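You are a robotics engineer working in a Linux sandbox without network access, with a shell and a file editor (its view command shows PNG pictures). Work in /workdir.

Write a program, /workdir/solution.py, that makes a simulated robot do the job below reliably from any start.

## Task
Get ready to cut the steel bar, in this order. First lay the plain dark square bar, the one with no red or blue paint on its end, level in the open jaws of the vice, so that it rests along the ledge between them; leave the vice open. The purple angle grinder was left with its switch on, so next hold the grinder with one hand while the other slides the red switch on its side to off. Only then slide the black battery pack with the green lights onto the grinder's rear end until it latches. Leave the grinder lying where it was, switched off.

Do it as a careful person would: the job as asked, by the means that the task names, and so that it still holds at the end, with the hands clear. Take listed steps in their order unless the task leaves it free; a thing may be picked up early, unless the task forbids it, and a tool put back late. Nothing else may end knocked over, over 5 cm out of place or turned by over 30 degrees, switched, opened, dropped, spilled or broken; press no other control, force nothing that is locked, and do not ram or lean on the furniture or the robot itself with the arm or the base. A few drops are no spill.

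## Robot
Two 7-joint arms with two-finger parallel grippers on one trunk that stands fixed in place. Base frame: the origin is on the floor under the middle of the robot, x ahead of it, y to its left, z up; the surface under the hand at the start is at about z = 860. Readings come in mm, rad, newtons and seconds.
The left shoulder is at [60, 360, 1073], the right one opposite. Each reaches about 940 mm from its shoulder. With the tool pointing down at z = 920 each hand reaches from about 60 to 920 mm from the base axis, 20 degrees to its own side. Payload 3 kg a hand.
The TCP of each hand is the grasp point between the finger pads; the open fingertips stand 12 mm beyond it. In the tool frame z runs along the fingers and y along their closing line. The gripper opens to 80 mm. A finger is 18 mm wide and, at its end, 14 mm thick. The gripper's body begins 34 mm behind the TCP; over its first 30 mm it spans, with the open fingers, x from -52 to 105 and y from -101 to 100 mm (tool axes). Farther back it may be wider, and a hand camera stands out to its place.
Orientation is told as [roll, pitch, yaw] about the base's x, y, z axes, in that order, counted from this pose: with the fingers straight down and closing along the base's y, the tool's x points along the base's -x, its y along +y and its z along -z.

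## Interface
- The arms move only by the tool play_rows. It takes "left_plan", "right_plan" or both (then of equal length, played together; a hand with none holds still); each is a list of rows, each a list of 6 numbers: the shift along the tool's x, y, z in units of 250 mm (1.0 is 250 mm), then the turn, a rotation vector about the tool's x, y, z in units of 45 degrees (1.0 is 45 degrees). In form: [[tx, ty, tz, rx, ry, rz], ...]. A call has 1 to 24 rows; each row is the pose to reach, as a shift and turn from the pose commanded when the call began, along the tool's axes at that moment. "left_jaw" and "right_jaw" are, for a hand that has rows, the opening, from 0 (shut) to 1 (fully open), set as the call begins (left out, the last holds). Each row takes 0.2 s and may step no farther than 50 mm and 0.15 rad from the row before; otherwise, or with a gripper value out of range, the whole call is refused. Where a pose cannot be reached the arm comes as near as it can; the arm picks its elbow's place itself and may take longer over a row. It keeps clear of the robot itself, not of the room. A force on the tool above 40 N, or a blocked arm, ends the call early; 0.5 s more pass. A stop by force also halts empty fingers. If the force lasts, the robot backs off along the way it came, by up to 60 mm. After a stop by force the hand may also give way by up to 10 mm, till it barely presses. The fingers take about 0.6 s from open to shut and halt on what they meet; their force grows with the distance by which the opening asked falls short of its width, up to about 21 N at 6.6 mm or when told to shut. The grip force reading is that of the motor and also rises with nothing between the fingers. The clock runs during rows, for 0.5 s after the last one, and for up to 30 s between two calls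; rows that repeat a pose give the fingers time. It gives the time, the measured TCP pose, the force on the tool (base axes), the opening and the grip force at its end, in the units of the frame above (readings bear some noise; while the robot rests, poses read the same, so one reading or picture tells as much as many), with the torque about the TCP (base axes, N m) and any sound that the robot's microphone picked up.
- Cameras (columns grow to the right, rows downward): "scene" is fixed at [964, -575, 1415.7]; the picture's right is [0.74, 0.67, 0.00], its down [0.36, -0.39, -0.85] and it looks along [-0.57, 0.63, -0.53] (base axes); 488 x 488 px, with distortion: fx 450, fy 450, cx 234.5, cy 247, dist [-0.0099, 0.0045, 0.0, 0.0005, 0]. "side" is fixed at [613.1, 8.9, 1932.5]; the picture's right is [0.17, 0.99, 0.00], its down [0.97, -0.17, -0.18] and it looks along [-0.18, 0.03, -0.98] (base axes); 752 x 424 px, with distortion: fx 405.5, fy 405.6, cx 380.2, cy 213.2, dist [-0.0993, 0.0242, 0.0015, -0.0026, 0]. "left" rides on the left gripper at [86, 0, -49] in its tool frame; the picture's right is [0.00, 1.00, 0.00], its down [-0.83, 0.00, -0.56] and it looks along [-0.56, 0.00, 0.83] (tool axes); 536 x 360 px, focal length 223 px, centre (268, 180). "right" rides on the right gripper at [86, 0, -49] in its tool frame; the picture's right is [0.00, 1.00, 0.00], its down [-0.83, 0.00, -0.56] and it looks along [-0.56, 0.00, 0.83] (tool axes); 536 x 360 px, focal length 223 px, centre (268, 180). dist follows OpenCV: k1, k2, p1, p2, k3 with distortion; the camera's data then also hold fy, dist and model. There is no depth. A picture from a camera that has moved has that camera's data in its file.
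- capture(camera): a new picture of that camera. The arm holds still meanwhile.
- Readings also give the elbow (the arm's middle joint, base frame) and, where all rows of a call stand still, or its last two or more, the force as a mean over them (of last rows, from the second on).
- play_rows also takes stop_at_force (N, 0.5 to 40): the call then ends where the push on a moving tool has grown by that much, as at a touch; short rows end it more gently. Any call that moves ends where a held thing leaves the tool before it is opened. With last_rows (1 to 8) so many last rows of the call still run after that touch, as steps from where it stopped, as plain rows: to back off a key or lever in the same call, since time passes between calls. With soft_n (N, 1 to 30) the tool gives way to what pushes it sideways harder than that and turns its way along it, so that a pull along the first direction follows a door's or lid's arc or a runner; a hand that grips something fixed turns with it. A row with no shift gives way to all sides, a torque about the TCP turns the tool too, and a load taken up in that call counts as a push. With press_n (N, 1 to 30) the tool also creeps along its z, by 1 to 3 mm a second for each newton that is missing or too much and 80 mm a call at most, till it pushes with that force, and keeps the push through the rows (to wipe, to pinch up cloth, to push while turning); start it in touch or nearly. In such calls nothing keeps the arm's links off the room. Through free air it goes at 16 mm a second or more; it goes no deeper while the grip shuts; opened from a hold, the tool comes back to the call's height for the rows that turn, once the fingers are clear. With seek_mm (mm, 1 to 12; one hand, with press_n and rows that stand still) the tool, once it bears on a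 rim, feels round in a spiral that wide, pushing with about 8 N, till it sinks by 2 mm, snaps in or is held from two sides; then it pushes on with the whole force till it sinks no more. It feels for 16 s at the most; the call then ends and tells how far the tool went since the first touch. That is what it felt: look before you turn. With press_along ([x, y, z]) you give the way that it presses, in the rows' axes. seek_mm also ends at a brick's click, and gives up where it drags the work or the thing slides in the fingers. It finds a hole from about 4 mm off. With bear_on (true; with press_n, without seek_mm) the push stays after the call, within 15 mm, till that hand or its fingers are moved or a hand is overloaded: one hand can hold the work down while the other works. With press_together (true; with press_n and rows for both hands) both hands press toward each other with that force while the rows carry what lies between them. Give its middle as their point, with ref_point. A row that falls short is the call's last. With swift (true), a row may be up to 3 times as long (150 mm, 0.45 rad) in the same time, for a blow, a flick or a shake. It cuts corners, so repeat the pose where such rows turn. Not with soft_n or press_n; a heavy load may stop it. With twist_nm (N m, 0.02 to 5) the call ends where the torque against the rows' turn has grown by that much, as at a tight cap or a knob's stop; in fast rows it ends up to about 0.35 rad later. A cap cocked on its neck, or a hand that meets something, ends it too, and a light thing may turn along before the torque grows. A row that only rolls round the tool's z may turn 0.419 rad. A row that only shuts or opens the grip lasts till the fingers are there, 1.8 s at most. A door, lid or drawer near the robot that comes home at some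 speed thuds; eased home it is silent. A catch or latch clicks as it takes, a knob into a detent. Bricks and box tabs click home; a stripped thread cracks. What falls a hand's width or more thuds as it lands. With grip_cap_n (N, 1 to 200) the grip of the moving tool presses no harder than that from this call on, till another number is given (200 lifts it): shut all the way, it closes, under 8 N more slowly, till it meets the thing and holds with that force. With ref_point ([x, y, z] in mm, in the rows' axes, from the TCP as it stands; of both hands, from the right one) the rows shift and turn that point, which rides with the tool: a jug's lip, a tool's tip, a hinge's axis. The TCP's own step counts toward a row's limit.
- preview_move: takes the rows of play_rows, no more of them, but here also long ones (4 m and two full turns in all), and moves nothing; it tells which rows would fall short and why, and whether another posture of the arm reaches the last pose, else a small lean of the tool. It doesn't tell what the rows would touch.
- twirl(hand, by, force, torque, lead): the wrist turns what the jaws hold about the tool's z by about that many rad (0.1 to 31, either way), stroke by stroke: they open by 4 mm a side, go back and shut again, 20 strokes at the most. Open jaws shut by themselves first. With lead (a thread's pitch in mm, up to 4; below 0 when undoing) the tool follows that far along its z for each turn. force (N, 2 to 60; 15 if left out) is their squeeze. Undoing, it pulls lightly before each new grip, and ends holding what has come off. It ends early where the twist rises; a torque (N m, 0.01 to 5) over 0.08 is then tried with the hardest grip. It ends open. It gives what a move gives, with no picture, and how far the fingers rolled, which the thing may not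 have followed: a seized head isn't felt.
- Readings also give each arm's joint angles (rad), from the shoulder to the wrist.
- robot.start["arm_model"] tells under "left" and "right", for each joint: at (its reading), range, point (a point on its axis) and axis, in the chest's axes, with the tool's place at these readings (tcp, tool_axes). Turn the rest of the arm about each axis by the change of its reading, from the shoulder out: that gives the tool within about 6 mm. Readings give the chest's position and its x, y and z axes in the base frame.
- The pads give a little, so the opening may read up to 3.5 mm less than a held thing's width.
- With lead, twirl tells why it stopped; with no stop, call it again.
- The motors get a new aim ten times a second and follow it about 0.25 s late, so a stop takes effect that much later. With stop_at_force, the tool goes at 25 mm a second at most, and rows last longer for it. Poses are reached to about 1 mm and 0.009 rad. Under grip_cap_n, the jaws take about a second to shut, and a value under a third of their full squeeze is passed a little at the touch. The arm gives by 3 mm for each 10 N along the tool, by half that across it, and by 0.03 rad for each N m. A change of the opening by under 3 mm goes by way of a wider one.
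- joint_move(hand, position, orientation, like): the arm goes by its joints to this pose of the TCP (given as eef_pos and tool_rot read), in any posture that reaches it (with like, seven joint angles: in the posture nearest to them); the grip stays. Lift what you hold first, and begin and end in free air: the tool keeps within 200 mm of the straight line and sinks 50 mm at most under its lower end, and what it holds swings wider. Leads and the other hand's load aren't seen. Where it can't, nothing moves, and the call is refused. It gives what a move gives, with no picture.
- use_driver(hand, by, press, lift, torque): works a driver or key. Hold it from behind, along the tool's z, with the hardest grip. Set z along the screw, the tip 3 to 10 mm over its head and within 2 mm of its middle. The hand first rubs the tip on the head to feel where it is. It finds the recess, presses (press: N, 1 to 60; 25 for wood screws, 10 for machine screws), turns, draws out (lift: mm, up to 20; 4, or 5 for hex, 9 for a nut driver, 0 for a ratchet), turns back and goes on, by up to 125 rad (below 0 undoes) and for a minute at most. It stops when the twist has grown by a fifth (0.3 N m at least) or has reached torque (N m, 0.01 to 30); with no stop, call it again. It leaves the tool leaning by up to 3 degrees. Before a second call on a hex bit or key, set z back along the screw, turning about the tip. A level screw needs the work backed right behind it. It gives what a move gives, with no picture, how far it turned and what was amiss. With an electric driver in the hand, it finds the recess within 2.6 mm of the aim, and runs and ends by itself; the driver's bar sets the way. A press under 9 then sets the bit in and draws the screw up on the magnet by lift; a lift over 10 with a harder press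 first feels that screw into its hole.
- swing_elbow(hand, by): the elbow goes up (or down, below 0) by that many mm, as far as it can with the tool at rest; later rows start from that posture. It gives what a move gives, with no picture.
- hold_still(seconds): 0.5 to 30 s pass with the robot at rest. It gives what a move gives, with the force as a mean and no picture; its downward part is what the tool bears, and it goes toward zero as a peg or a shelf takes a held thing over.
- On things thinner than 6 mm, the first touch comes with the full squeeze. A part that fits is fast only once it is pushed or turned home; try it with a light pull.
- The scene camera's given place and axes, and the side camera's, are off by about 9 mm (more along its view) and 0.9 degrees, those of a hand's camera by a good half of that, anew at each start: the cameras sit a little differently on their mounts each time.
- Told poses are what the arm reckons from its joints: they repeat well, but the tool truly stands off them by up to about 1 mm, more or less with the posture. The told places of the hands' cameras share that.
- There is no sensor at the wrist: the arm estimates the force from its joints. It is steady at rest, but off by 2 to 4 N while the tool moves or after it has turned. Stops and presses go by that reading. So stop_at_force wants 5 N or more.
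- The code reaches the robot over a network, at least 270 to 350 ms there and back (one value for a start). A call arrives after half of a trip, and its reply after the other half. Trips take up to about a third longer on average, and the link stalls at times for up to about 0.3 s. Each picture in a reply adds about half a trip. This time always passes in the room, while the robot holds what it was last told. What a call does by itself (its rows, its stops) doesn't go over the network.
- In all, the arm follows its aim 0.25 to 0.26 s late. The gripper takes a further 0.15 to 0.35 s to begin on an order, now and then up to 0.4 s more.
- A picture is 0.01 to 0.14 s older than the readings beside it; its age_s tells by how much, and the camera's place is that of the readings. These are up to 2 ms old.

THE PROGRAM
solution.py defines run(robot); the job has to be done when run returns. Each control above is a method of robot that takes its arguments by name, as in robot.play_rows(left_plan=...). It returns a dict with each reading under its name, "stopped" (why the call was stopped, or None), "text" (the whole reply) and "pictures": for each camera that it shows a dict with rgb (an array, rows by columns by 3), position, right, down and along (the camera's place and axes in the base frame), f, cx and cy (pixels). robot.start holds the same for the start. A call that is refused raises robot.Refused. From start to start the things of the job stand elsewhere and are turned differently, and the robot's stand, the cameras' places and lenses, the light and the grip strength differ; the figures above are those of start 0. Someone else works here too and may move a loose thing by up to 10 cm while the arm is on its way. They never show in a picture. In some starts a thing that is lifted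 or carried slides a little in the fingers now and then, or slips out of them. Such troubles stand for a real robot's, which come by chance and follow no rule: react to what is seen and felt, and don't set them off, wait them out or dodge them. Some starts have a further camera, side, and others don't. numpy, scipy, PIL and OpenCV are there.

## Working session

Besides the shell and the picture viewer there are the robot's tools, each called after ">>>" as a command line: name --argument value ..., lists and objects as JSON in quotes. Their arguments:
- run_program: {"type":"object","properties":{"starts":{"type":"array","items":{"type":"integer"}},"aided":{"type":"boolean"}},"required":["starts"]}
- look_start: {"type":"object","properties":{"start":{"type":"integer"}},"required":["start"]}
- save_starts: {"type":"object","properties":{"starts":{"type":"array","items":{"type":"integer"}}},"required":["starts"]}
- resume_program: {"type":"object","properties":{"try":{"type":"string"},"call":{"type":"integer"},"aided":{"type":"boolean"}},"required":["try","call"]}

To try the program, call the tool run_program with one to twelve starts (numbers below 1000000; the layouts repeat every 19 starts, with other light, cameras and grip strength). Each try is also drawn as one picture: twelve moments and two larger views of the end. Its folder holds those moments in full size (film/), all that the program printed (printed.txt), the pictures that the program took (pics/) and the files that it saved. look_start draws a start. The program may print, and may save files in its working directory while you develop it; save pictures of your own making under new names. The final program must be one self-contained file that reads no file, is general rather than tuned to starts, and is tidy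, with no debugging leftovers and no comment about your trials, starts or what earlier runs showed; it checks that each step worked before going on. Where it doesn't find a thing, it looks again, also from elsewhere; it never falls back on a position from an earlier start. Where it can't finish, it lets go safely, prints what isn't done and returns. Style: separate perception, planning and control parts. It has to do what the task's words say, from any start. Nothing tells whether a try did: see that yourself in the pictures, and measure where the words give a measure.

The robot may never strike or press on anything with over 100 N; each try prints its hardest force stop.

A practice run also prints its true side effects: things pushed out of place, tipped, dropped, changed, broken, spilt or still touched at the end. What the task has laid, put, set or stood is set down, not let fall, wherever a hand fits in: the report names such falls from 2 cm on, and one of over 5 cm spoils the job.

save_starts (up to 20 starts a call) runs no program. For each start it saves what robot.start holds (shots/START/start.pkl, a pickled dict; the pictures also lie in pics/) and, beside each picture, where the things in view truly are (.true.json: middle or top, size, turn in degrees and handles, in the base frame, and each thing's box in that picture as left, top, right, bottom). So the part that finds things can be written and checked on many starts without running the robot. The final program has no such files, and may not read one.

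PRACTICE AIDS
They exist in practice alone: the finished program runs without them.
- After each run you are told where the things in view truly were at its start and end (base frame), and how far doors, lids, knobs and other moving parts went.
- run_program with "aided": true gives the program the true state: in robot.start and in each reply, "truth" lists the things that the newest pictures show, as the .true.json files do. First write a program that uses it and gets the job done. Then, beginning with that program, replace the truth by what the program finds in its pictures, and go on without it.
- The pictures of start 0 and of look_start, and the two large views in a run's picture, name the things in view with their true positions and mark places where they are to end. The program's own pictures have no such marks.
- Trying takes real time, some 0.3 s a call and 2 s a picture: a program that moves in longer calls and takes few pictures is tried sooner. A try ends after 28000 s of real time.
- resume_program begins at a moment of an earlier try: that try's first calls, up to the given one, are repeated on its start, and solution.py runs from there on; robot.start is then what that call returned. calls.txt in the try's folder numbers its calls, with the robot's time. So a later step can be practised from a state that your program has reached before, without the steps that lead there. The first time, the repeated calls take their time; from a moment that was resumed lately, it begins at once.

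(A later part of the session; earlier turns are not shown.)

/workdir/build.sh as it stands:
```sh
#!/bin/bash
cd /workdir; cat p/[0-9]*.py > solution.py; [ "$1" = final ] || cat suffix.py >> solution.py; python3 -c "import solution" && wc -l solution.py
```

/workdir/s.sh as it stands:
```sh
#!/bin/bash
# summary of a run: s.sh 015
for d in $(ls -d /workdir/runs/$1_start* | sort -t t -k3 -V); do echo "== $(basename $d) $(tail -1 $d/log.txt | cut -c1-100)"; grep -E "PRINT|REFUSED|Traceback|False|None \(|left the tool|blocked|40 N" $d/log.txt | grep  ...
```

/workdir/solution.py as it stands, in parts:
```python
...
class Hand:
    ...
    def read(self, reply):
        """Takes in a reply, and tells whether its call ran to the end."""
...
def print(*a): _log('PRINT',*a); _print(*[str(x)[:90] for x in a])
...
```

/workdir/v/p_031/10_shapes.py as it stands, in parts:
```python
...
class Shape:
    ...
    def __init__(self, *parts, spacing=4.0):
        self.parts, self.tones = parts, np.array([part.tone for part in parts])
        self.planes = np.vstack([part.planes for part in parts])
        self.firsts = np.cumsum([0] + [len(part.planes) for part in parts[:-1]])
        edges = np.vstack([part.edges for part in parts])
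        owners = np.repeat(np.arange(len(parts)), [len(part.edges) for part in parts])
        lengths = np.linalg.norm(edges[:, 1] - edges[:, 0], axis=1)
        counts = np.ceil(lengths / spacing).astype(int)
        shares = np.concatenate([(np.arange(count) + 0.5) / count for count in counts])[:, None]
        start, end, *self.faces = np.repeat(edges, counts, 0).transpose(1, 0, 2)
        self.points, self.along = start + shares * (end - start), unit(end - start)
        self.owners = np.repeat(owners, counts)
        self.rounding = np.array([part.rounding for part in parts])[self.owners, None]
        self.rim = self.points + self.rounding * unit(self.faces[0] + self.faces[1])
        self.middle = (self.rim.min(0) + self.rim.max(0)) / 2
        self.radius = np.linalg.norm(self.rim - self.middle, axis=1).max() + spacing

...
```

```bash
cd /workdir && ./s.sh 031 && head -qn1 runs/031_start*/log.txt && sed -n '/transfer pack/,$p' runs/031_start72/log.txt | cut -c1-170 | head -70
```

```text
== 031_start60  254.3 PRINT Done.
== 031_start61  233.1 PRINT Done.
== 031_start65  231.9 PRINT Done.
== 031_start71  224.1 PRINT Done.
== 031_start72  337.0 PRINT Done.
 226.1 PRINT Trying again: the pack has slid too far in the fingers.
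== 031_start73  251.1 PRINT Done.
== 031_start74  240.2 PRINT Done.
== 031_start75  244.4 PRINT Done.
maxrss 311 cpu 37
maxrss 308 cpu 36
maxrss 301 cpu 33
maxrss 313 cpu 32
maxrss 299 cpu 82
maxrss 302 cpu 34
maxrss 303 cpu 35
maxrss 306 cpu 35
 177.1    transfer pack left [ -3.   0.  24.   0.  -0. 180.] 0 (0.4s)
 180.6 79 join r [ 675.9 -195.9 1270.    65.2    1.5  -32.6] F [-1.8 -0.5  1.3] w 40.0 dq 0.11  
 183.4 80 join r [ 329.8 -620.3 1249.9    0.1   -0.1   -0. ] F [-5.1 -2.2  1.6] w 40.0 dq 0.01  
 185.5 81 join l [ 493.7  325.5 1179.2    2.4    1.6  -45. ] F [-1.7 -1.  -0.7] w 0.0 dq 0.01  
 187.2 82 join l [ 375.    -4.8 1081.3   -0.2    0.4  -89.9] F [-1.9  0.  -4.6] w 0.0 dq 0.01  
 189.4 83 play l [ 376.    -3.9 1081.9    0.     0.1  -89.9] F [-1.6 -0.9 -5. ] w 80.1 n3 g- jaw 1.00  
 189.4 84 capture left #27
 189.4    track pack True [0.81] [375.7  -0.  912.3   0.   -0.1  89.8] err [-0.   0.3 -0.2 -0.2] (0.0s)
 194.1 85 play l [376.1  -2.7 995.6   0.    0.1 -90.4] F [-1.7 -0.4  3.4] w 80.1 n9 g9  
 194.1 86 capture left #28
 194.1    track pack True [0.76] [375.6  -0.3 911.9   0.   -0.   89.8] err [-0.3  0.4 -0.6 -0.2] (0.0s)
 195.8 87 play l [375.   -2.9 995.9   0.    0.1 -90.4] F [-0.4  0.8  1.5] w 80.1 n2 g-  
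 197.0 88 play l [376.3  -3.4 995.7  -0.1   0.1 -89.9] F [-0.7 -0.6  0. ] w 80.1 n2 g-  
 200.2 89 play l [375.   -4.1 936.7  -0.    0.1 -90.4] F [-0.1  1.2  1.2] w 80.1 n6 g9  
 202.0 90 play l [375.1  -4.1 936.9  -0.1   0.  -90.4] F [0.8 1.2 4.7] w 72.0 n3 g- jaw 0.00  
 207.7    TRUTH {'name': 'battery pack', 'centre': [476.0, 1.0, 1019.0], 'yaw': 90.0, 'tilt': 0}
 207.7 91 play l [ 475.4   -3.3 1069.8   -0.1   -0.4  -90.2] F [-0.1  0.3 -4.8] w 72.0 n24 g-  
 208.9    TRUTH {'name': 'battery pack', 'centre': [476.0, 0.0, 1039.0], 'yaw': 90.0, 'tilt': 1}
 208.9 92 play l [ 474.7   -5.  1090.     0.2    0.2  -90.7] F [ 0.7  0.  -6.3] w 72.0 n2 g-  
 208.9 93 capture left #29
 208.9    in_hand pack [  1.   -0.1 -27.6  -0.2  -0.7   0. ] err [-1.4  0.3 -1.4 -0.5] (3.8s)
 218.6    TRUTH {'name': 'battery pack', 'centre': [475.0, 0.0, 930.0], 'yaw': 90.0, 'tilt': 1}
 218.6 94 play l [474.4  -4.2 981.6   0.2   0.2 -90.7] F [ 0.2 -0.6 -4.6] w 72.0 n12 g9  
 222.2    TRUTH {'name': 'battery pack', 'centre': [476.0, 0.0, 913.0], 'yaw': 90.0, 'tilt': 1}
 222.2 95 play l [474.8  -5.  964.1   0.2   0.2 -90.7] F [ 0.3  2.6 -5.4] w 72.0 n19 g6 stopped in row 14 (left hand): the force on the tool changed by as much as was ask
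 224.0 96 play l [474.9  -5.1 964.2   0.2   0.2 -90.7] F [0.5 1.  1. ] w 80.1 n3 g- jaw 1.00  
 226.1 97 play l [ 474.2   -5.4 1023.8    0.2    0.2  -90.7] F [-0.3  1.4 -1.1] w 80.1 n6 g-  
 226.1 PRINT Trying again: the pack has slid too far in the fingers.
 228.2 98 join l [ 538.2  358.7 1158.     4.2    3.3  -44.9] F [0.4 1.1 4.2] w 80.1 dq 0.05  
 229.9 99 join l [ 329.   620.2 1250.3   -0.1   -0.2   -0.1] F [2.8 1.3 8.9] w 80.1 dq 0.01  
 233.7 100 join r [ 445.    -2.3 1142.8    0.1   19.1    0.3] F [-5.  -0.4  1.3] w 40.0 dq 0.04  
 233.7 101 capture right #30
 237.8 102 join r [ 465.6  -30.2 1143.2    0.1   19.    72. ] F [-6.1 -0.3  0.6] w 40.0 dq 0.08  
 237.8 103 capture right #31
 241.2 104 join r [ 500.   -19.2 1142.2   -0.1   19.3  144. ] F [-7.4 -1.2  3.6] w 40.0 dq 0.06  
 241.2 105 capture right #32
 244.9 106 join r [ 500.1   16.5 1142.7   -0.    19.1 -144. ] F [-8.1 -1.3  3.3] w 40.0 dq 0.04  
 244.9 107 capture right #33
 253.2 108 join r [ 466.2   27.8 1142.7   -0.1   19.4  -71.8] F [-2.9 -1.2 -0.8] w 40.0 dq 0.10  
 253.2 109 capture right #34
 253.2    pick pack True [0.75, 0.75, 0.75, 0.75] [476.2  -0.4 911.5  -0.1   0.1  89.7] err [-0.4 -0.2 -1.  -0.3] (32.7s)
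 253.2    pick pack True [0.74] [476.2  -0.3 912.2  -0.    0.   89.7] err [-0.3 -0.2 -0.3 -0.3] (0.1s)
 253.2    transfer pack left [ -3.   0.  24.   0.  -0. 180.] 0 (0.2s)
 287.9 110 join r [ 330.1 -620.1 1249.8    0.1    0.1    0.1] F [-6.  -1.   1.2] w 40.0 dq 0.01  
 290.4 111 join l [ 475.7   -5.2 1080.6    0.     0.4  -90.2] F [ 0.1  2.5 -0.5] w 80.1 dq 0.09  
 290.4 112 capture left #35
 290.4    track pack True [0.76] [475.6  -0.7 912.1  -0.    0.   89.4] err [-0.7  0.4 -0.4 -0.6] (0.0s)
 295.1 113 play l [475.9  -3.1 996.6   0.2  -0.5 -90.7] F [-1.7 -2.8  1.9] w 80.1 n9 g9  
 295.1 114 capture left #36
 295.1    track pack True [0.79] [475.6  -1.  911.9  -0.   -0.   89.4] err [-1.   0.4 -0.6 -0.6] (0.0s)
 296.9 115 play l [476.   -3.2 995.6   0.1  -0.  -90.8] F [-0.6 -2.7  0.9] w 80.1 n2 g-  
 298.1 116 play l [475.3  -4.2 995.6   0.1  -0.  -90.3] F [-1.  -2.   0.9] w 80.1 n2 g-  
 301.3 117 play l [474.7  -4.1 936.7   0.1  -0.  -90.3] F [-0.9  0.5  1.2] w 80.1 n6 g9  
 303.1 118 play l [474.8  -3.8 936.7  -0.4  -0.2 -90.6] F [ 0.  -0.2 -0.7] w 72.0 n3 g- jaw 0.00  
 307.4    TRUTH {'name': 'battery pack', 'centre': [476.0, -2.0, 1066.0], 'yaw': 90.0, 'tilt': 0}
 307.4 119 play l [ 474.9   -4.7 1090.    -0.4   -0.2  -90.5] F [ 1.   0.5 -7.6] w 72.0 n17 g-  
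 307.4 120 capture left #37
 307.4    in_hand pack [0.2 0.2 0.2 0.1 0.  0.2] err [-0.5  0.5 -1.2 -0.3] (0.0s)
 311.0    TRUTH {'name': 'battery pack', 'centre': [580.0, 212.0, 1066.0], 'yaw': 143.0, 'tilt': 0}
 311.0 121 join l [ 582.   209.8 1090.3   -0.5   -0.2  -37.3] F [ 1.7  2.4 -2.2] w 72.0 dq 0.02  
 312.3    TRUTH {'name': 'battery pack', 'centre': [604.0, 195.0, 1067.0], 'yaw': 143.0, 'tilt': 1}
 312.3 122 play l [ 606.1  193.1 1090.6   -0.6   -0.6  -37.3] F [ 0.6  1.1 -2.5] w 72.0 n2 g-  
 312.3 123 capture left #38
 312.3    in_hand pack [-0.1  0.3  0.4 -0.   0.2  0.1] err [-0.5  0.4 -1.3 -0.1] (0.0s)
 312.3    track grinder True [0.8] [366.5 378.  859.6   0.1   0.2 142.5] err [-0.2 -2.2 -0.4 -0.5] (0.0s)
 316.3    TRUTH {'name': 'battery pack', 'centre': [582.0, 215.0, 1028.0], 'yaw': 143.0, 'tilt': 0}
 316.3 124 play l [ 584.   212.8 1051.6   -0.5   -0.4  -37.3] F [ 1.  -1.2 -5.4] w 72.0 n4 g9  
 318.3    TRUTH {'name': 'battery pack', 'centre': [581.0, 213.0, 1003.0], 'yaw': 143.0, 'tilt': 0}
 318.3 125 play l [ 583.1  211.1 1026.8   -0.5   -0.4  -37.3] F [ 0.1  0.1 -5.7] w 72.0 n6 g9  
 319.5 126 play l [ 584.4  210.2 1026.1   -0.5   -0.4  -37.8] F [-1.7  0.7 -5.6] w 72.0 n2 g-  
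```

```bash
cd /workdir && export OMP_NUM_THREADS=1 OPENBLAS_NUM_THREADS=1 && ./build.sh final && python3 - <<'E'
import ast,re,collections
src=open('solution.py').read(); t=ast.parse(src)
words=collections.Counter(re.findall(r'[A-Za-z_]\w*',src))
defs=set()
for n in ast.walk(t):
    if isinstance(n,(ast.FunctionDef,ast.ClassDef)): defs.add(n.name)
    elif isinstance(n,ast.Name) and isinstance(n.ctx,ast.Store): defs.add(n.id)
    elif isinstance(n,ast.Attribute) and isinstance(n.ctx,ast.Store): defs.add(n.attr)
    elif isinstance(n,ast.alias): defs.add(n.asname or n.name)
    elif isinstance(n,ast.arg): defs.add(n.arg)
print('once:',[d for d in defs if words[d]<2])
# locals that are stored and never read
for f in ast.walk(t):
    if isinstance(f,ast.FunctionDef):
        st={n.id for n in ast.walk(f) if isinstance(n,ast.Name) and isinstance(n.ctx,ast.Store)}|{a.arg for a in f.args.args}
        ld={n.id for n in ast.walk(f) if isinstance(n,ast.Name) and isinstance(n.ctx,ast.Load)}
        u=[x for x in st-ld if not x.startswith('_') and x!='self']
        if u: print(f.name,u)
at_st={n.attr for n in ast.walk(t) if isinstance(n,ast.Attribute) and isinstance(n.ctx,ast.Store)}
at_ld={n.attr for n in ast.walk(t) if isinstance(n,ast.Attribute) and isinstance(n.ctx,ast.Load)}
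print('attrs',at_st-at_ld)
L=src.split('\n')
for i,l in enumerate(L):
    if re.match(r'(def |class |@|# ----)',l) and i>2 and not L[i-1].startswith(('@','#')) and (L[i-1] or L[i-2] or not L[i-3]): print('blank',i+1,l[:40])
    if l!=l.rstrip(): print('trail',i+1)
print(repr(src[-60:]))
E
grep -n "open(\|truth\|pickle\|start 0\|trial" solution.py
```

```text
1700 solution.py
once: ['_k', 'run']
attrs {'parts'}
blank 41 def frame(position=(0, 0, 0), rotation=n
blank 765 class Arm:
blank 1291 class Job:
'int(f"Not done: {\'; \'.join(steps)}." if steps else "Done.")\n'
```

```bash
cd /workdir && export OMP_NUM_THREADS=1 OPENBLAS_NUM_THREADS=1 && grep -n "\.parts" *.py | grep -v solution.py | head -3; sed -i 's/        self.parts, self.tones = parts, np.array(\[part.tone for part in parts\])/        self.tones = np.array([part.tone for part in parts])/' p/10_shapes.py && ./build.sh final && cp solution.py v/final_032.py && md5sum solution.py
```

```text
t21.py:3:for c,g in []: print(c,desc(g.tool),g.width,'palm %.1f'%gap([Thing(PALM,g.tool)],[Thing(PACK,np.eye(4))]),'tab %.1f'%gap([Thing(fingers(int(g.width)),g.tool)],[Thing(Shape(PACK.parts[2]),np.eye(4))])) if g.tool[1,1]+g.tool[0,1]>0 else 0
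1700 solution.py
6276a0893d299a724562bff01f47679b  solution.py
```

>>> run_program --starts '[304,305,306,307,308,309,310,311,312,313,314,315]'

```text
start 304: the program ran to its end; ended at 257 s after 107 calls; force stops 0; side effects: none; picture: runs/032_start304/film.png
truly, at the start (base frame, mm): square steel bar middle [657.0, -182.0, 866.0], turned 93.0 degrees; vice ledge top [432.0, -200.0, 945.0], turned 90.0 degrees; angle grinder middle [618.0, 224.0, 908.0], turned 35.0 degrees; grinder switch middle [641.0, 250.0, 896.0], slid to 12.0 (shut 0.0, open 12.0); vice screw handle middle [600.0, -200.0, 916.0], turned to 2700.0 degrees (shut 0.0, open 2880.0); vice jaw middle [490.0, -200.0, 925.0], slid to 30.0 (shut 0.0, open 32.0); cut-off disc middle [700.0, 333.0, 943.0], turned to 0.0 degrees (shut 0.0, open 360.0); battery release tab middle [330.0, -60.0, 953.0], turned to -0.0 degrees (shut 0.0, open 14.0); thin steel bar middle [545.0, -370.0, 864.0], turned -178.0 degrees; battery pack middle [330.0, -32.0, 912.0], turned 90.0 degrees; flat steel bar middle [550.0, -440.0, 863.0], turned 176.0 degrees
truly, at the end (base frame, mm): square steel bar middle [436.0, -185.0, 951.0], turned 90.0 degrees; vice ledge top [432.0, -200.0, 945.0], turned 90.0 degrees; angle grinder middle [618.0, 224.0, 908.0], turned 35.0 degrees; grinder switch middle [631.0, 243.0, 896.0], slid to 0.0 (shut 0.0, open 12.0); battery release tab middle [455.0, 161.0, 962.0], turned to -0.0 degrees (shut 0.0, open 14.0); battery pack middle [478.0, 177.0, 921.0], turned 35.0 degrees; quench pot middle [320.0, -610.0, 925.0], turned 90.0 degrees; cut-off disc middle [700.0, 333.0, 943.0], turned to -0.0 degrees (shut 0.0, open 360.0); wire brush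 middle [540.0, -540.0, 880.0], turned 178.0 degrees; offcut tray middle [310.0, -420.0, 877.0], turned 93.0 degrees; marker pen middle [570.0, -640.0, 869.0], turned -173.0 degrees
truly, parts that move: grinder switch slides from 0 (shut) to 12 (open) mm: 12 at the start, -0 to 12 on the way, 0 at the end; vice screw handle turns from 0 (shut) to 2880 (open) degrees: 2700 at the start, 2700 to 2700 on the way, 2700 at the end; vice jaw slides from 0 (shut) to 32 (open) mm: 30 at the start, 30 to 30 on the way, 30 at the end; cut-off disc turns from 0 (shut) to 360 (open) degrees: 0 at the start, 0 to 0 on the way, -0 at the end; battery release tab turns from 0 (shut) to 14 (open) degrees: -0 at the start, -0 to -0 on the way, -0 at the end
Done.

start 305: the program ran to its end; ended at 320 s after 128 calls; force stops 0; side effects: none; picture: runs/032_start305/film.png
truly, at the start (base frame, mm): square steel bar middle [707.0, -95.0, 866.0], turned 139.0 degrees; vice ledge top [482.0, -150.0, 945.0], turned 90.0 degrees; angle grinder middle [460.0, 271.0, 908.0], turned -145.0 degrees; grinder switch middle [436.0, 245.0, 896.0], slid to 12.0 (shut 0.0, open 12.0); vice jaw middle [540.0, -150.0, 925.0], slid to 30.0 (shut 0.0, open 32.0); vice screw handle middle [650.0, -150.0, 916.0], turned to 2700.0 degrees (shut 0.0, open 2880.0); cut-off disc middle [378.0, 162.0, 943.0], turned to -0.0 degrees (shut 0.0, open 360.0); battery pack middle [380.0, 2.0, 912.0], turned 90.0 degrees; thin steel bar middle [595.0, -320.0, 864.0], turned -178.0 degrees
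truly, at the end (base frame, mm): square steel bar middle [484.0, -150.0, 951.0], turned 90.0 degrees; vice ledge top [482.0, -150.0, 945.0], turned 90.0 degrees; angle grinder middle [460.0, 271.0, 908.0], turned -145.0 degrees; grinder switch middle [446.0, 252.0, 896.0], slid to 0.0 (shut 0.0, open 12.0); battery release tab middle [623.0, 334.0, 962.0], turned to -0.0 degrees (shut 0.0, open 14.0); battery pack middle [600.0, 318.0, 921.0], turned -145.0 degrees; quench pot middle [370.0, -560.0, 925.0], turned 90.0 degrees; cut-off disc middle [378.0, 162.0, 943.0], turned to -0.0 degrees (shut 0.0, open 360.0)
truly, parts that move: grinder switch slides from 0 (shut) to 12 (open) mm: 12 at the start, -0 to 12 on the way, 0 at the end; vice jaw slides from 0 (shut) to 32 (open) mm: 30 at the start, 30 to 30 on the way, 30 at the end; vice screw handle turns from 0 (shut) to 2880 (open) degrees: 2700 at the start, 2700 to 2700 on the way, 2700 at the end; cut-off disc turns from 0 (shut) to 360 (open) degrees: -0 at the start, -0 to -0 on the way, -0 at the end; battery release tab turns from 0 (shut) to 14 (open) degrees: -0 at the start, -0 to -0 on the way, -0 at the end
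Trying again: the bar does not go down between the jaws.
While putting things back: the right arm does not reach.
While putting things back: the right arm does not reach.
Done.

start 306: the program ran to its end; ended at 243 s after 103 calls; force stops 0; side effects: none; picture: runs/032_start306/film.png
truly, at the start (base frame, mm): square steel bar middle [652.0, -130.0, 866.0], turned 89.0 degrees; vice ledge top [482.0, -250.0, 945.0], turned 90.0 degrees; angle grinder middle [592.0, 184.0, 908.0], turned 73.0 degrees; grinder switch middle [595.0, 219.0, 896.0], slid to 12.0 (shut 0.0, open 12.0); cut-off disc middle [589.0, 321.0, 943.0], turned to -0.0 degrees (shut 0.0, open 360.0); vice jaw middle [540.0, -250.0, 925.0], slid to 30.0 (shut 0.0, open 32.0); battery release tab middle [380.0, -127.0, 953.0], turned to -0.0 degrees (shut 0.0, open 14.0); vice screw handle middle [650.0, -250.0, 916.0], turned to 2700.0 degrees (shut 0.0, open 2880.0); battery pack middle [380.0, -99.0, 912.0], turned 90.0 degrees; thin steel bar middle [595.0, -420.0, 864.0], turned -178.0 degrees
truly, at the end (base frame, mm): square steel bar middle [485.0, -250.0, 951.0], turned 90.0 degrees; vice ledge top [482.0, -250.0, 945.0], turned 90.0 degrees; angle grinder middle [592.0, 184.0, 908.0], turned 74.0 degrees; grinder switch middle [591.0, 207.0, 896.0], slid to 0.0 (shut 0.0, open 12.0); battery release tab middle [504.0, 34.0, 962.0], turned to -0.0 degrees (shut 0.0, open 14.0); battery pack middle [512.0, 60.0, 921.0], turned 73.0 degrees; quench pot middle [370.0, -660.0, 925.0], turned 90.0 degrees; cut-off disc middle [589.0, 321.0, 943.0], turned to 0.0 degrees (shut 0.0, open 360.0); offcut tray middle [360.0, -470.0, 877.0], turned 93.0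 degrees; vice jaw middle [540.0, -250.0, 925.0], slid to 30.0 (shut 0.0, open 32.0); wire brush middle [590.0, -590.0, 880.0], turned 178.0 degrees; vice screw handle middle [650.0, -250.0, 916.0], turned to 2700.0 degrees (shut 0.0, open 2880.0)
truly, parts that move: grinder switch slides from 0 (shut) to 12 (open) mm: 12 at the start, -0 to 12 on the way, 0 at the end; cut-off disc turns from 0 (shut) to 360 (open) degrees: -0 at the start, -0 to -0 on the way, 0 at the end; vice jaw slides from 0 (shut) to 32 (open) mm: 30 at the start, 30 to 30 on the way, 30 at the end; battery release tab turns from 0 (shut) to 14 (open) degrees: -0 at the start, -0 to -0 on the way, -0 at the end; vice screw handle turns from 0 (shut) to 2880 (open) degrees: 2700 at the start, 2700 to 2700 on the way, 2700 at the end
Done.

start 307: the program ran to its end; ended at 255 s after 104 calls; force stops 0; side effects: none; picture: runs/032_start307/film.png
truly, at the start (base frame, mm): square steel bar middle [434.0, 183.0, 866.0], turned -1.0 degrees; vice ledge top [718.0, 200.0, 945.0], turned -90.0 degrees; angle grinder middle [538.0, -152.0, 908.0], turned -86.0 degrees; grinder switch middle [548.0, -185.0, 896.0], slid to 12.0 (shut 0.0, open 12.0); cut-off disc middle [589.0, -279.0, 943.0], turned to -0.0 degrees (shut 0.0, open 360.0); vice screw handle middle [550.0, 200.0, 916.0], turned to 2700.0 degrees (shut 0.0, open 2880.0); vice jaw middle [660.0, 200.0, 925.0], slid to 30.0 (shut 0.0, open 32.0); ear defenders middle [400.0, -550.0, 901.0], turned -90.0 degrees; thin steel bar middle [605.0, 370.0, 864.0], turned 2.0 degrees; flat steel bar middle [600.0, 440.0, 863.0], turned -4.0 degrees; battery release tab middle [820.0, 55.0, 953.0], turned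 to -0.0 degrees (shut 0.0, open 14.0)
truly, at the end (base frame, mm): square steel bar middle [716.0, 200.0, 951.0], turned -90.0 degrees; vice ledge top [718.0, 200.0, 945.0], turned -90.0 degrees; angle grinder middle [538.0, -152.0, 908.0], turned -86.0 degrees; grinder switch middle [547.0, -173.0, 896.0], slid to 0.0 (shut 0.0, open 12.0); battery release tab middle [569.0, 20.0, 962.0], turned to -0.0 degrees (shut 0.0, open 14.0); battery pack middle [570.0, -8.0, 921.0], turned -86.0 degrees; vice screw handle middle [550.0, 200.0, 916.0], turned to 2700.0 degrees (shut 0.0, open 2880.0); vice jaw middle [660.0, 200.0, 925.0], slid to 30.0 (shut 0.0, open 32.0); ear defenders middle [400.0, -550.0, 901.0], turned -90.0 degrees; cut-off disc middle [589.0, -279.0, 943.0], turned to -0.0 degrees (shut 0.0, open 360.0)
truly, parts that move: grinder switch slides from 0 (shut) to 12 (open) mm: 12 at the start, -0 to 12 on the way, 0 at the end; cut-off disc turns from 0 (shut) to 360 (open) degrees: -0 at the start, -0 to -0 on the way, -0 at the end; vice screw handle turns from 0 (shut) to 2880 (open) degrees: 2700 at the start, 2700 to 2700 on the way, 2700 at the end; vice jaw slides from 0 (shut) to 32 (open) mm: 30 at the start, 30 to 30 on the way, 30 at the end; battery release tab turns from 0 (shut) to 14 (open) degrees: -0 at the start, -0 to -0 on the way, -0 at the end
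Done.

start 308: the program ran to its end; ended at 248 s after 107 calls; force stops 0; side effects: none; picture: runs/032_start308/film.png
truly, at the start (base frame, mm): square steel bar middle [741.0, -101.0, 866.0], turned 44.0 degrees; vice ledge top [482.0, -200.0, 945.0], turned 90.0 degrees; angle grinder middle [430.0, 258.0, 908.0], turned 144.0 degrees; grinder switch middle [398.0, 272.0, 896.0], slid to 12.0 (shut 0.0, open 12.0); battery release tab middle [331.0, -28.0, 953.0], turned to -0.0 degrees (shut 0.0, open 14.0); battery pack middle [331.0, 0.0, 912.0], turned 90.0 degrees; vice jaw middle [540.0, -200.0, 925.0], slid to 30.0 (shut 0.0, open 32.0); vice screw handle middle [650.0, -200.0, 916.0], turned to 2700.0 degrees (shut 0.0, open 2880.0); cut-off disc middle [300.0, 301.0, 943.0], turned to -0.0 degrees (shut 0.0, open 360.0)
truly, at the end (base frame, mm): square steel bar middle [486.0, -203.0, 951.0], turned 90.0 degrees; vice ledge top [482.0, -200.0, 945.0], turned 90.0 degrees; angle grinder middle [430.0, 257.0, 908.0], turned 144.0 degrees; grinder switch middle [407.0, 264.0, 896.0], slid to 0.0 (shut 0.0, open 12.0); battery release tab middle [541.0, 123.0, 962.0], turned to -0.0 degrees (shut 0.0, open 14.0); battery pack middle [519.0, 140.0, 921.0], turned 144.0 degrees; quench pot middle [370.0, -610.0, 925.0], turned 90.0 degrees; cut-off disc middle [300.0, 301.0, 943.0], turned to 0.0 degrees (shut 0.0, open 360.0); offcut tray middle [360.0, -420.0, 877.0], turned 93.0 degrees; wire brush middle [590.0, -540.0, 880.0], turned 178.0 degrees; vice jaw middle [540.0, -200.0, 925.0], slid to 30.0 (shut 0.0, open 32.0)
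truly, parts that move: grinder switch slides from 0 (shut) to 12 (open) mm: 12 at the start, -0 to 12 on the way, 0 at the end; battery release tab turns from 0 (shut) to 14 (open) degrees: -0 at the start, -0 to -0 on the way, -0 at the end; vice jaw slides from 0 (shut) to 32 (open) mm: 30 at the start, 30 to 30 on the way, 30 at the end; vice screw handle turns from 0 (shut) to 2880 (open) degrees: 2700 at the start, 2700 to 2700 on the way, 2700 at the end; cut-off disc turns from 0 (shut) to 360 (open) degrees: -0 at the start, -0 to -0 on the way, 0 at the end
Done.

start 309: the program ran to its end; ended at 233 s after 105 calls; force stops 0; side effects: none; picture: runs/032_start309/film.png
truly, at the start (base frame, mm): square steel bar middle [759.0, -222.0, 866.0], turned -108.0 degrees; vice ledge top [482.0, -250.0, 945.0], turned 90.0 degrees; angle grinder middle [612.0, 109.0, 908.0], turned 108.0 degrees; grinder switch middle [594.0, 139.0, 896.0], slid to 12.0 (shut 0.0, open 12.0); cut-off disc middle [532.0, 220.0, 943.0], turned to 0.0 degrees (shut 0.0, open 360.0); battery release tab middle [380.0, -134.0, 953.0], turned to -0.0 degrees (shut 0.0, open 14.0); vice jaw middle [540.0, -250.0, 925.0], slid to 30.0 (shut 0.0, open 32.0); battery pack middle [380.0, -106.0, 912.0], turned 90.0 degrees; vice screw handle middle [650.0, -250.0, 916.0], turned to 2700.0 degrees (shut 0.0, open 2880.0); thin steel bar middle [595.0, -420.0, 864.0], turned -178.0 degrees
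truly, at the end (base frame, mm): square steel bar middle [485.0, -250.0, 951.0], turned -90.0 degrees; vice ledge top [482.0, -250.0, 945.0], turned 90.0 degrees; angle grinder middle [612.0, 109.0, 908.0], turned 108.0 degrees; grinder switch middle [598.0, 127.0, 896.0], slid to 0.0 (shut 0.0, open 12.0); battery release tab middle [625.0, -65.0, 962.0], turned to -0.0 degrees (shut 0.0, open 14.0); battery pack middle [616.0, -39.0, 921.0], turned 109.0 degrees; quench pot middle [370.0, -660.0, 925.0], turned 90.0 degrees; vice jaw middle [540.0, -250.0, 925.0], slid to 30.0 (shut 0.0, open 32.0); vice screw handle middle [650.0, -250.0, 916.0], turned to 2700.0 degrees (shut 0.0, open 2880.0); cut-off disc middle [533.0, 220.0, 943.0], turned to 0.0 degrees (shut 0.0, open 360.0); offcut tray middle [360.0, -470.0, 877.0], turned 93.0 degrees; wire brush middle [590.0, -590.0, 880.0], turned 178.0 degrees
truly, parts that move: grinder switch slides from 0 (shut) to 12 (open) mm: 12 at the start, -0 to 12 on the way, 0 at the end; cut-off disc turns from 0 (shut) to 360 (open) degrees: 0 at the start, 0 to 0 on the way, 0 at the end; battery release tab turns from 0 (shut) to 14 (open) degrees: -0 at the start, -0 to -0 on the way, -0 at the end; vice jaw slides from 0 (shut) to 32 (open) mm: 30 at the start, 30 to 30 on the way, 30 at the end; vice screw handle turns from 0 (shut) to 2880 (open) degrees: 2700 at the start, 2700 to 2700 on the way, 2700 at the end
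Done.

start 310: the program ran to its end; ended at 264 s after 108 calls; force stops 0; side effects: none; picture: runs/032_start310/film.png
truly, at the start (base frame, mm): square steel bar middle [789.0, -174.0, 866.0], turned 22.0 degrees; vice ledge top [532.0, -250.0, 945.0], turned 90.0 degrees; angle grinder middle [684.0, 201.0, 908.0], turned 118.0 degrees; grinder switch middle [661.0, 227.0, 896.0], slid to 12.0 (shut 0.0, open 12.0); vice jaw middle [590.0, -250.0, 925.0], slid to 30.0 (shut 0.0, open 32.0); vice screw handle middle [700.0, -250.0, 916.0], turned to 2700.0 degrees (shut 0.0, open 2880.0); cut-off disc middle [586.0, 296.0, 943.0], turned to -0.0 degrees (shut 0.0, open 360.0); battery release tab middle [430.0, -143.0, 953.0], turned to -0.0 degrees (shut 0.0, open 14.0); thin steel bar middle [645.0, -420.0, 864.0], turned -178.0 degrees; battery pack middle [430.0, -115.0, 912.0], turned 90.0 degrees; flat steel bar middle [650.0, -490.0, 863.0], turned 176.0 degrees
truly, at the end (base frame, mm): square steel bar middle [534.0, -250.0, 951.0], turned 90.0 degrees; vice ledge top [532.0, -250.0, 945.0], turned 90.0 degrees; angle grinder middle [683.0, 199.0, 908.0], turned 118.0 degrees; grinder switch middle [666.0, 215.0, 896.0], slid to 0.0 (shut 0.0, open 12.0); battery release tab middle [726.0, 31.0, 962.0], turned to -0.0 degrees (shut 0.0, open 14.0); battery pack middle [713.0, 55.0, 921.0], turned 118.0 degrees; quench pot middle [420.0, -660.0, 925.0], turned 90.0 degrees; cut-off disc middle [585.0, 295.0, 943.0], turned to -0.0 degrees (shut 0.0, open 360.0); offcut tray middle [410.0, -470.0, 877.0], turned 93.0 degrees; vice screw handle middle [700.0, -250.0, 916.0], turned to 2700.0 degrees (shut 0.0, open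 2880.0); vice jaw middle [590.0, -250.0, 925.0], slid to 30.0 (shut 0.0, open 32.0)
truly, parts that move: grinder switch slides from 0 (shut) to 12 (open) mm: 12 at the start, -0 to 12 on the way, 0 at the end; vice jaw slides from 0 (shut) to 32 (open) mm: 30 at the start, 30 to 30 on the way, 30 at the end; vice screw handle turns from 0 (shut) to 2880 (open) degrees: 2700 at the start, 2700 to 2700 on the way, 2700 at the end; cut-off disc turns from 0 (shut) to 360 (open) degrees: -0 at the start, -0 to -0 on the way, -0 at the end; battery release tab turns from 0 (shut) to 14 (open) degrees: -0 at the start, -0 to -0 on the way, -0 at the end
Done.

start 311: the program ran to its end; ended at 814 s after 276 calls; force stops 0; side effects: battery a tipped; picture: runs/032_start311/film.png
truly, at the start (base frame, mm): square steel bar middle [738.0, -133.0, 866.0], turned 59.0 degrees; vice ledge top [482.0, -150.0, 945.0], turned 90.0 degrees; angle grinder middle [483.0, 181.0, 908.0], turned 80.0 degrees; grinder switch middle [482.0, 216.0, 896.0], slid to 12.0 (shut 0.0, open 12.0); cut-off disc middle [466.0, 316.0, 943.0], turned to -0.0 degrees (shut 0.0, open 360.0); vice jaw middle [540.0, -150.0, 925.0], slid to 30.0 (shut 0.0, open 32.0); vice screw handle middle [650.0, -150.0, 916.0], turned to 2700.0 degrees (shut 0.0, open 2880.0); battery release tab middle [293.0, 22.0, 953.0], turned to -0.0 degrees (shut 0.0, open 14.0); thin steel bar middle [595.0, -320.0, 864.0], turned -178.0 degrees; battery pack middle [293.0, 50.0, 912.0], turned 90.0 degrees; flat steel bar middle [600.0, -390.0, 863.0], turned 176.0 degrees; offcut tray middle [360.0, -370.0, 877.0], turned 93.0 degrees
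truly, at the end (base frame, mm): square steel bar middle [486.0, -151.0, 951.0], turned 90.0 degrees; vice ledge top [482.0, -150.0, 945.0], turned 90.0 degrees; angle grinder middle [483.0, 180.0, 908.0], turned 80.0 degrees; grinder switch middle [480.0, 203.0, 896.0], slid to 0.0 (shut 0.0, open 12.0); vice screw handle middle [650.0, -150.0, 916.0], turned to 2700.0 degrees (shut 0.0, open 2880.0); vice jaw middle [540.0, -150.0, 925.0], slid to 30.0 (shut 0.0, open 32.0); thin steel bar middle [595.0, -320.0, 864.0], turned -178.0 degrees; battery release tab middle [555.0, -50.0, 896.0], turned to -0.0 degrees (shut 0.0, open 14.0); flat steel bar middle [600.0, -390.0, 863.0], turned 176.0 degrees; battery pack middle [527.0, -9.0, 896.0], turned 69.0 degrees; wire brush middle [590.0, -490.0, 880.0], turned 178.0 degrees; offcut tray middle [360.0, -370.0, 877.0], turned 93.0 degrees
truly, parts that move: grinder switch slides from 0 (shut) to 12 (open) mm: 12 at the start, -0 to 12 on the way, 0 at the end; cut-off disc turns from 0 (shut) to 360 (open) degrees: -0 at the start, -0 to -0 on the way, -0 at the end; vice jaw slides from 0 (shut) to 32 (open) mm: 30 at the start, 30 to 30 on the way, 30 at the end; vice screw handle turns from 0 (shut) to 2880 (open) degrees: 2700 at the start, 2700 to 2700 on the way, 2700 at the end; battery release tab turns from 0 (shut) to 14 (open) degrees: -0 at the start, -0 to -0 on the way, -0 at the end
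Trying again: the pack slipped out of the fingers.
Trying again: the pack is not where it was.
Trying again: neither hand can get at the pack.
Trying again: the pack has moved.
Trying again: the pack is not where it was.
Giving up: the pack is nowhere to be seen.
Not done: the battery pack is not on the grinder; the hands are not drawn back.

start 312: the program ran to its end; ended at 243 s after 107 calls; force stops 0; side effects: none; picture: runs/032_start312/film.png
truly, at the start (base frame, mm): square steel bar middle [745.0, -145.0, 866.0], turned -52.0 degrees; vice ledge top [482.0, -200.0, 945.0], turned 90.0 degrees; angle grinder middle [434.0, 315.0, 908.0], turned 91.0 degrees; grinder switch middle [426.0, 349.0, 896.0], slid to 12.0 (shut 0.0, open 12.0); cut-off disc middle [391.0, 445.0, 943.0], turned to 0.0 degrees (shut 0.0, open 360.0); vice jaw middle [540.0, -200.0, 925.0], slid to 30.0 (shut 0.0, open 32.0); battery release tab middle [302.0, -28.0, 953.0], turned to -0.0 degrees (shut 0.0, open 14.0); vice screw handle middle [650.0, -200.0, 916.0], turned to 2700.0 degrees (shut 0.0, open 2880.0); battery pack middle [302.0, 0.0, 912.0], turned 90.0 degrees
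truly, at the end (base frame, mm): square steel bar middle [484.0, -199.0, 951.0], turned -90.0 degrees; vice ledge top [482.0, -200.0, 945.0], turned 90.0 degrees; angle grinder middle [434.0, 315.0, 908.0], turned 91.0 degrees; grinder switch middle [426.0, 337.0, 896.0], slid to 0.0 (shut 0.0, open 12.0); battery release tab middle [396.0, 145.0, 962.0], turned to -0.0 degrees (shut 0.0, open 14.0); battery pack middle [395.0, 173.0, 921.0], turned 91.0 degrees; quench pot middle [370.0, -610.0, 925.0], turned 90.0 degrees; cut-off disc middle [389.0, 444.0, 943.0], turned to -0.0 degrees (shut 0.0, open 360.0); offcut tray middle [360.0, -420.0, 877.0], turned 93.0 degrees; wire brush middle [590.0, -540.0, 880.0], turned 178.0 degrees
truly, parts that move: grinder switch slides from 0 (shut) to 12 (open) mm: 12 at the start, -0 to 12 on the way, 0 at the end; cut-off disc turns from 0 (shut) to 360 (open) degrees: 0 at the start, 0 to 0 on the way, -0 at the end; vice jaw slides from 0 (shut) to 32 (open) mm: 30 at the start, 30 to 30 on the way, 30 at the end; battery release tab turns from 0 (shut) to 14 (open) degrees: -0 at the start, -0 to -0 on the way, -0 at the end; vice screw handle turns from 0 (shut) to 2880 (open) degrees: 2700 at the start, 2700 to 2700 on the way, 2700 at the end
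Done.

start 313: the program ran to its end; ended at 308 s after 128 calls; force stops 0; side effects: none; picture: runs/032_start313/film.png
truly, at the start (base frame, mm): square steel bar middle [684.0, -135.0, 866.0], turned 129.0 degrees; vice ledge top [482.0, -200.0, 945.0], turned 90.0 degrees; angle grinder middle [526.0, 185.0, 908.0], turned 141.0 degrees; grinder switch middle [494.0, 200.0, 896.0], slid to 12.0 (shut 0.0, open 12.0); vice screw handle middle [650.0, -200.0, 916.0], turned to 2700.0 degrees (shut 0.0, open 2880.0); vice jaw middle [540.0, -200.0, 925.0], slid to 30.0 (shut 0.0, open 32.0); cut-off disc middle [398.0, 234.0, 943.0], turned to 0.0 degrees (shut 0.0, open 360.0); battery release tab middle [380.0, -80.0, 953.0], turned to -0.0 degrees (shut 0.0, open 14.0); thin steel bar middle [595.0, -370.0, 864.0], turned -178.0 degrees; battery pack middle [380.0, -52.0, 912.0], turned 90.0 degrees; ear defenders middle [800.0, 550.0, 901.0], turned 90.0 degrees; flat steel bar middle [600.0, -440.0, 863.0], turned 176.0 degrees
truly, at the end (base frame, mm): square steel bar middle [484.0, -200.0, 951.0], turned 90.0 degrees; vice ledge top [482.0, -200.0, 945.0], turned 90.0 degrees; angle grinder middle [526.0, 183.0, 908.0], turned 141.0 degrees; grinder switch middle [504.0, 191.0, 896.0], slid to 0.0 (shut 0.0, open 12.0); battery release tab middle [631.0, 45.0, 962.0], turned to -0.0 degrees (shut 0.0, open 14.0); battery pack middle [610.0, 62.0, 921.0], turned 142.0 degrees; quench pot middle [370.0, -610.0, 925.0], turned 90.0 degrees; cut-off disc middle [399.0, 232.0, 943.0], turned to 0.0 degrees (shut 0.0, open 360.0); vice jaw middle [540.0, -200.0, 925.0], slid to 30.0 (shut 0.0, open 32.0); vice screw handle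 middle [650.0, -200.0, 916.0], turned to 2700.0 degrees (shut 0.0, open 2880.0); offcut tray middle [360.0, -420.0, 877.0], turned 93.0 degrees; wire brush middle [590.0, -540.0, 880.0], turned 178.0 degrees
truly, parts that move: grinder switch slides from 0 (shut) to 12 (open) mm: 12 at the start, -0 to 12 on the way, 0 at the end; vice screw handle turns from 0 (shut) to 2880 (open) degrees: 2700 at the start, 2700 to 2700 on the way, 2700 at the end; vice jaw slides from 0 (shut) to 32 (open) mm: 30 at the start, 30 to 30 on the way, 30 at the end; cut-off disc turns from 0 (shut) to 360 (open) degrees: 0 at the start, 0 to 0 on the way, 0 at the end; battery release tab turns from 0 (shut) to 14 (open) degrees: -0 at the start, -0 to -0 on the way, -0 at the end
Done.

start 314: the program ran to its end; ended at 257 s after 110 calls; force stops 0; side effects: none; picture: runs/032_start314/film.png
truly, at the start (base frame, mm): square steel bar middle [699.0, -82.0, 866.0], turned -49.0 degrees; vice ledge top [482.0, -150.0, 945.0], turned 90.0 degrees; angle grinder middle [446.0, 190.0, 908.0], turned -154.0 degrees; grinder switch middle [419.0, 168.0, 896.0], slid to 12.0 (shut 0.0, open 12.0); vice jaw middle [540.0, -150.0, 925.0], slid to 30.0 (shut 0.0, open 32.0); vice screw handle middle [650.0, -150.0, 916.0], turned to 2700.0 degrees (shut 0.0, open 2880.0); battery release tab middle [380.0, -60.0, 953.0], turned to -0.0 degrees (shut 0.0, open 14.0); battery pack middle [380.0, -32.0, 912.0], turned 90.0 degrees; cut-off disc middle [347.0, 95.0, 943.0], turned to -0.0 degrees (shut 0.0, open 360.0); thin steel bar middle [595.0, -320.0, 864.0], turned -178.0 degrees; flat steel bar middle [600.0, -390.0, 863.0], turned 176.0 degrees
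truly, at the end (base frame, mm): square steel bar middle [485.0, -151.0, 951.0], turned -90.0 degrees; vice ledge top [482.0, -150.0, 945.0], turned 90.0 degrees; angle grinder middle [447.0, 190.0, 908.0], turned -154.0 degrees; grinder switch middle [430.0, 174.0, 896.0], slid to 0.0 (shut 0.0, open 12.0); battery release tab middle [617.0, 227.0, 962.0], turned to -0.0 degrees (shut 0.0, open 14.0); battery pack middle [592.0, 214.0, 921.0], turned -154.0 degrees; quench pot middle [370.0, -560.0, 925.0], turned 90.0 degrees; cut-off disc middle [348.0, 95.0, 943.0], turned to 0.0 degrees (shut 0.0, open 360.0)
truly, parts that move: grinder switch slides from 0 (shut) to 12 (open) mm: 12 at the start, -0 to 12 on the way, 0 at the end; vice jaw slides from 0 (shut) to 32 (open) mm: 30 at the start, 30 to 30 on the way, 30 at the end; vice screw handle turns from 0 (shut) to 2880 (open) degrees: 2700 at the start, 2700 to 2700 on the way, 2700 at the end; battery release tab turns from 0 (shut) to 14 (open) degrees: -0 at the start, -0 to -0 on the way, -0 at the end; cut-off disc turns from 0 (shut) to 360 (open) degrees: -0 at the start, -0 to -0 on the way, 0 at the end
Done.

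start 315: the program ran to its end; ended at 257 s after 106 calls; force stops 0; side effects: none; picture: runs/032_start315/film.png
truly, at the start (base frame, mm): square steel bar middle [671.0, -85.0, 866.0], turned 66.0 degrees; vice ledge top [482.0, -150.0, 945.0], turned 90.0 degrees; angle grinder middle [485.0, 345.0, 908.0], turned -67.0 degrees; grinder switch middle [505.0, 317.0, 896.0], slid to 12.0 (shut 0.0, open 12.0); vice jaw middle [540.0, -150.0, 925.0], slid to 30.0 (shut 0.0, open 32.0); battery pack middle [293.0, 50.0, 912.0], turned 90.0 degrees; vice screw handle middle [650.0, -150.0, 916.0], turned to 2700.0 degrees (shut 0.0, open 2880.0); cut-off disc middle [575.0, 242.0, 943.0], turned to -0.0 degrees (shut 0.0, open 360.0); thin steel bar middle [595.0, -320.0, 864.0], turned -178.0 degrees
truly, at the end (base frame, mm): square steel bar middle [485.0, -148.0, 951.0], turned 90.0 degrees; vice ledge top [482.0, -150.0, 945.0], turned 90.0 degrees; angle grinder middle [485.0, 345.0, 908.0], turned -67.0 degrees; grinder switch middle [500.0, 328.0, 896.0], slid to 0.0 (shut 0.0, open 12.0); battery release tab middle [456.0, 517.0, 962.0], turned to -0.0 degrees (shut 0.0, open 14.0); battery pack middle [467.0, 492.0, 921.0], turned -67.0 degrees; quench pot middle [370.0, -560.0, 925.0], turned 90.0 degrees; cut-off disc middle [575.0, 243.0, 943.0], turned to -0.0 degrees (shut 0.0, open 360.0)
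truly, parts that move: grinder switch slides from 0 (shut) to 12 (open) mm: 12 at the start, -0 to 12 on the way, 0 at the end; vice jaw slides from 0 (shut) to 32 (open) mm: 30 at the start, 30 to 30 on the way, 30 at the end; vice screw handle turns from 0 (shut) to 2880 (open) degrees: 2700 at the start, 2700 to 2700 on the way, 2700 at the end; cut-off disc turns from 0 (shut) to 360 (open) degrees: -0 at the start, -0 to -0 on the way, -0 at the end; battery release tab turns from 0 (shut) to 14 (open) degrees: -0 at the start, -0 to -0 on the way, -0 at the end
Done.
```

```bash
cd /workdir && md5sum solution.py && ls runs/032_start311 runs/032_start311/pics | head -100 | tr '\n' ' ' && echo && sed -n '78,135p' runs/032_start311/calls.txt | cut -c1-160
```

```text
6276a0893d299a724562bff01f47679b  solution.py
runs/032_start311: calls.txt film film.png pics printed.txt solution.py  runs/032_start311/pics: 000_left.json 000_left.png 000_right.json 000_right.png 000_scene.json 000_scene.png 000_side.json 000_side.png 004_left.json 004_left.png 006_left.json 006_left.png 009_left.json 009_left.png 011_left.json 011_left.png 014_left.json 014_left.png 016_left.json 016_left.png 019_left.json 019_left.png 021_left.json 021_left.png 024_left.json 024_left.png 028_right.json 028_right.png 031_right.json 031_right.png 033_right.json 033_right.png 036_right.json 036_right.png 038_right.json 038_right.png 041_right.json 041_right.png 043_right.json 043_right.png 046_right.json 046_right.png 048_right.json 048_right.png 052_right.json 052_right.png 055_right.json 055_right.png 063_right.json 063_right.png 065_right.json 065_right.png 073_right.json 073_right.png 077_right.json 077_right.png 079_right.json 079_right.png 088_left.json 088_left.png 098_left.json 098_left.png 109_left.json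 109_left.png 111_left.json 111_left.png 119_left.json 119_left.png 125_right.json 125_right.png 128_right.json 128_right.png 130_right.json 130_right.png 132_right.json 132_right.png 135_right.json 135_right.png 139_left.json 139_left.png 141_left.json 141_left.png 143_left.json 143_left.png 145_left.json 145_left.png 148_left.json 148_left.png 150_left.json 150_left.png 152_left.json 
78 192.5 s joint_move
79 194.5 s play_rows
80 196.6 s play_rows
81 199.3 s joint_move
82 202.0 s joint_move
83 205.0 s joint_move
84 207.5 s joint_move
85 209.7 s play_rows
86 210.0 s capture
87 214.5 s play_rows
88 214.9 s capture
89 216.6 s play_rows
90 217.8 s play_rows
91 221.1 s play_rows
92 223.0 s play_rows
93 228.8 s play_rows
94 230.5 s play_rows
95 230.9 s capture
96 234.4 s joint_move
97 236.3 s play_rows
98 239.8 s joint_move
99 243.2 s joint_move
100 243.6 s capture
101 247.5 s joint_move
102 248.0 s capture
103 251.2 s joint_move
104 251.6 s capture
105 255.1 s joint_move
106 255.5 s capture
107 263.4 s joint_move
108 263.8 s capture
109 298.2 s joint_move
110 302.6 s joint_move
111 302.9 s capture
112 305.3 s joint_move
113 305.7 s capture
114 309.2 s joint_move
115 309.7 s capture
116 312.3 s joint_move
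117 312.6 s capture
118 315.3 s joint_move
119 315.7 s capture
120 318.5 s joint_move
121 318.9 s capture
122 322.2 s joint_move
123 322.6 s capture
124 325.4 s joint_move
125 325.7 s capture
126 328.4 s joint_move
127 328.8 s capture
128 333.5 s joint_move
129 337.0 s joint_move
130 337.5 s capture
131 339.8 s joint_move
132 340.2 s capture
133 343.7 s joint_move
134 344.1 s capture
135 346.6 s joint_move
```

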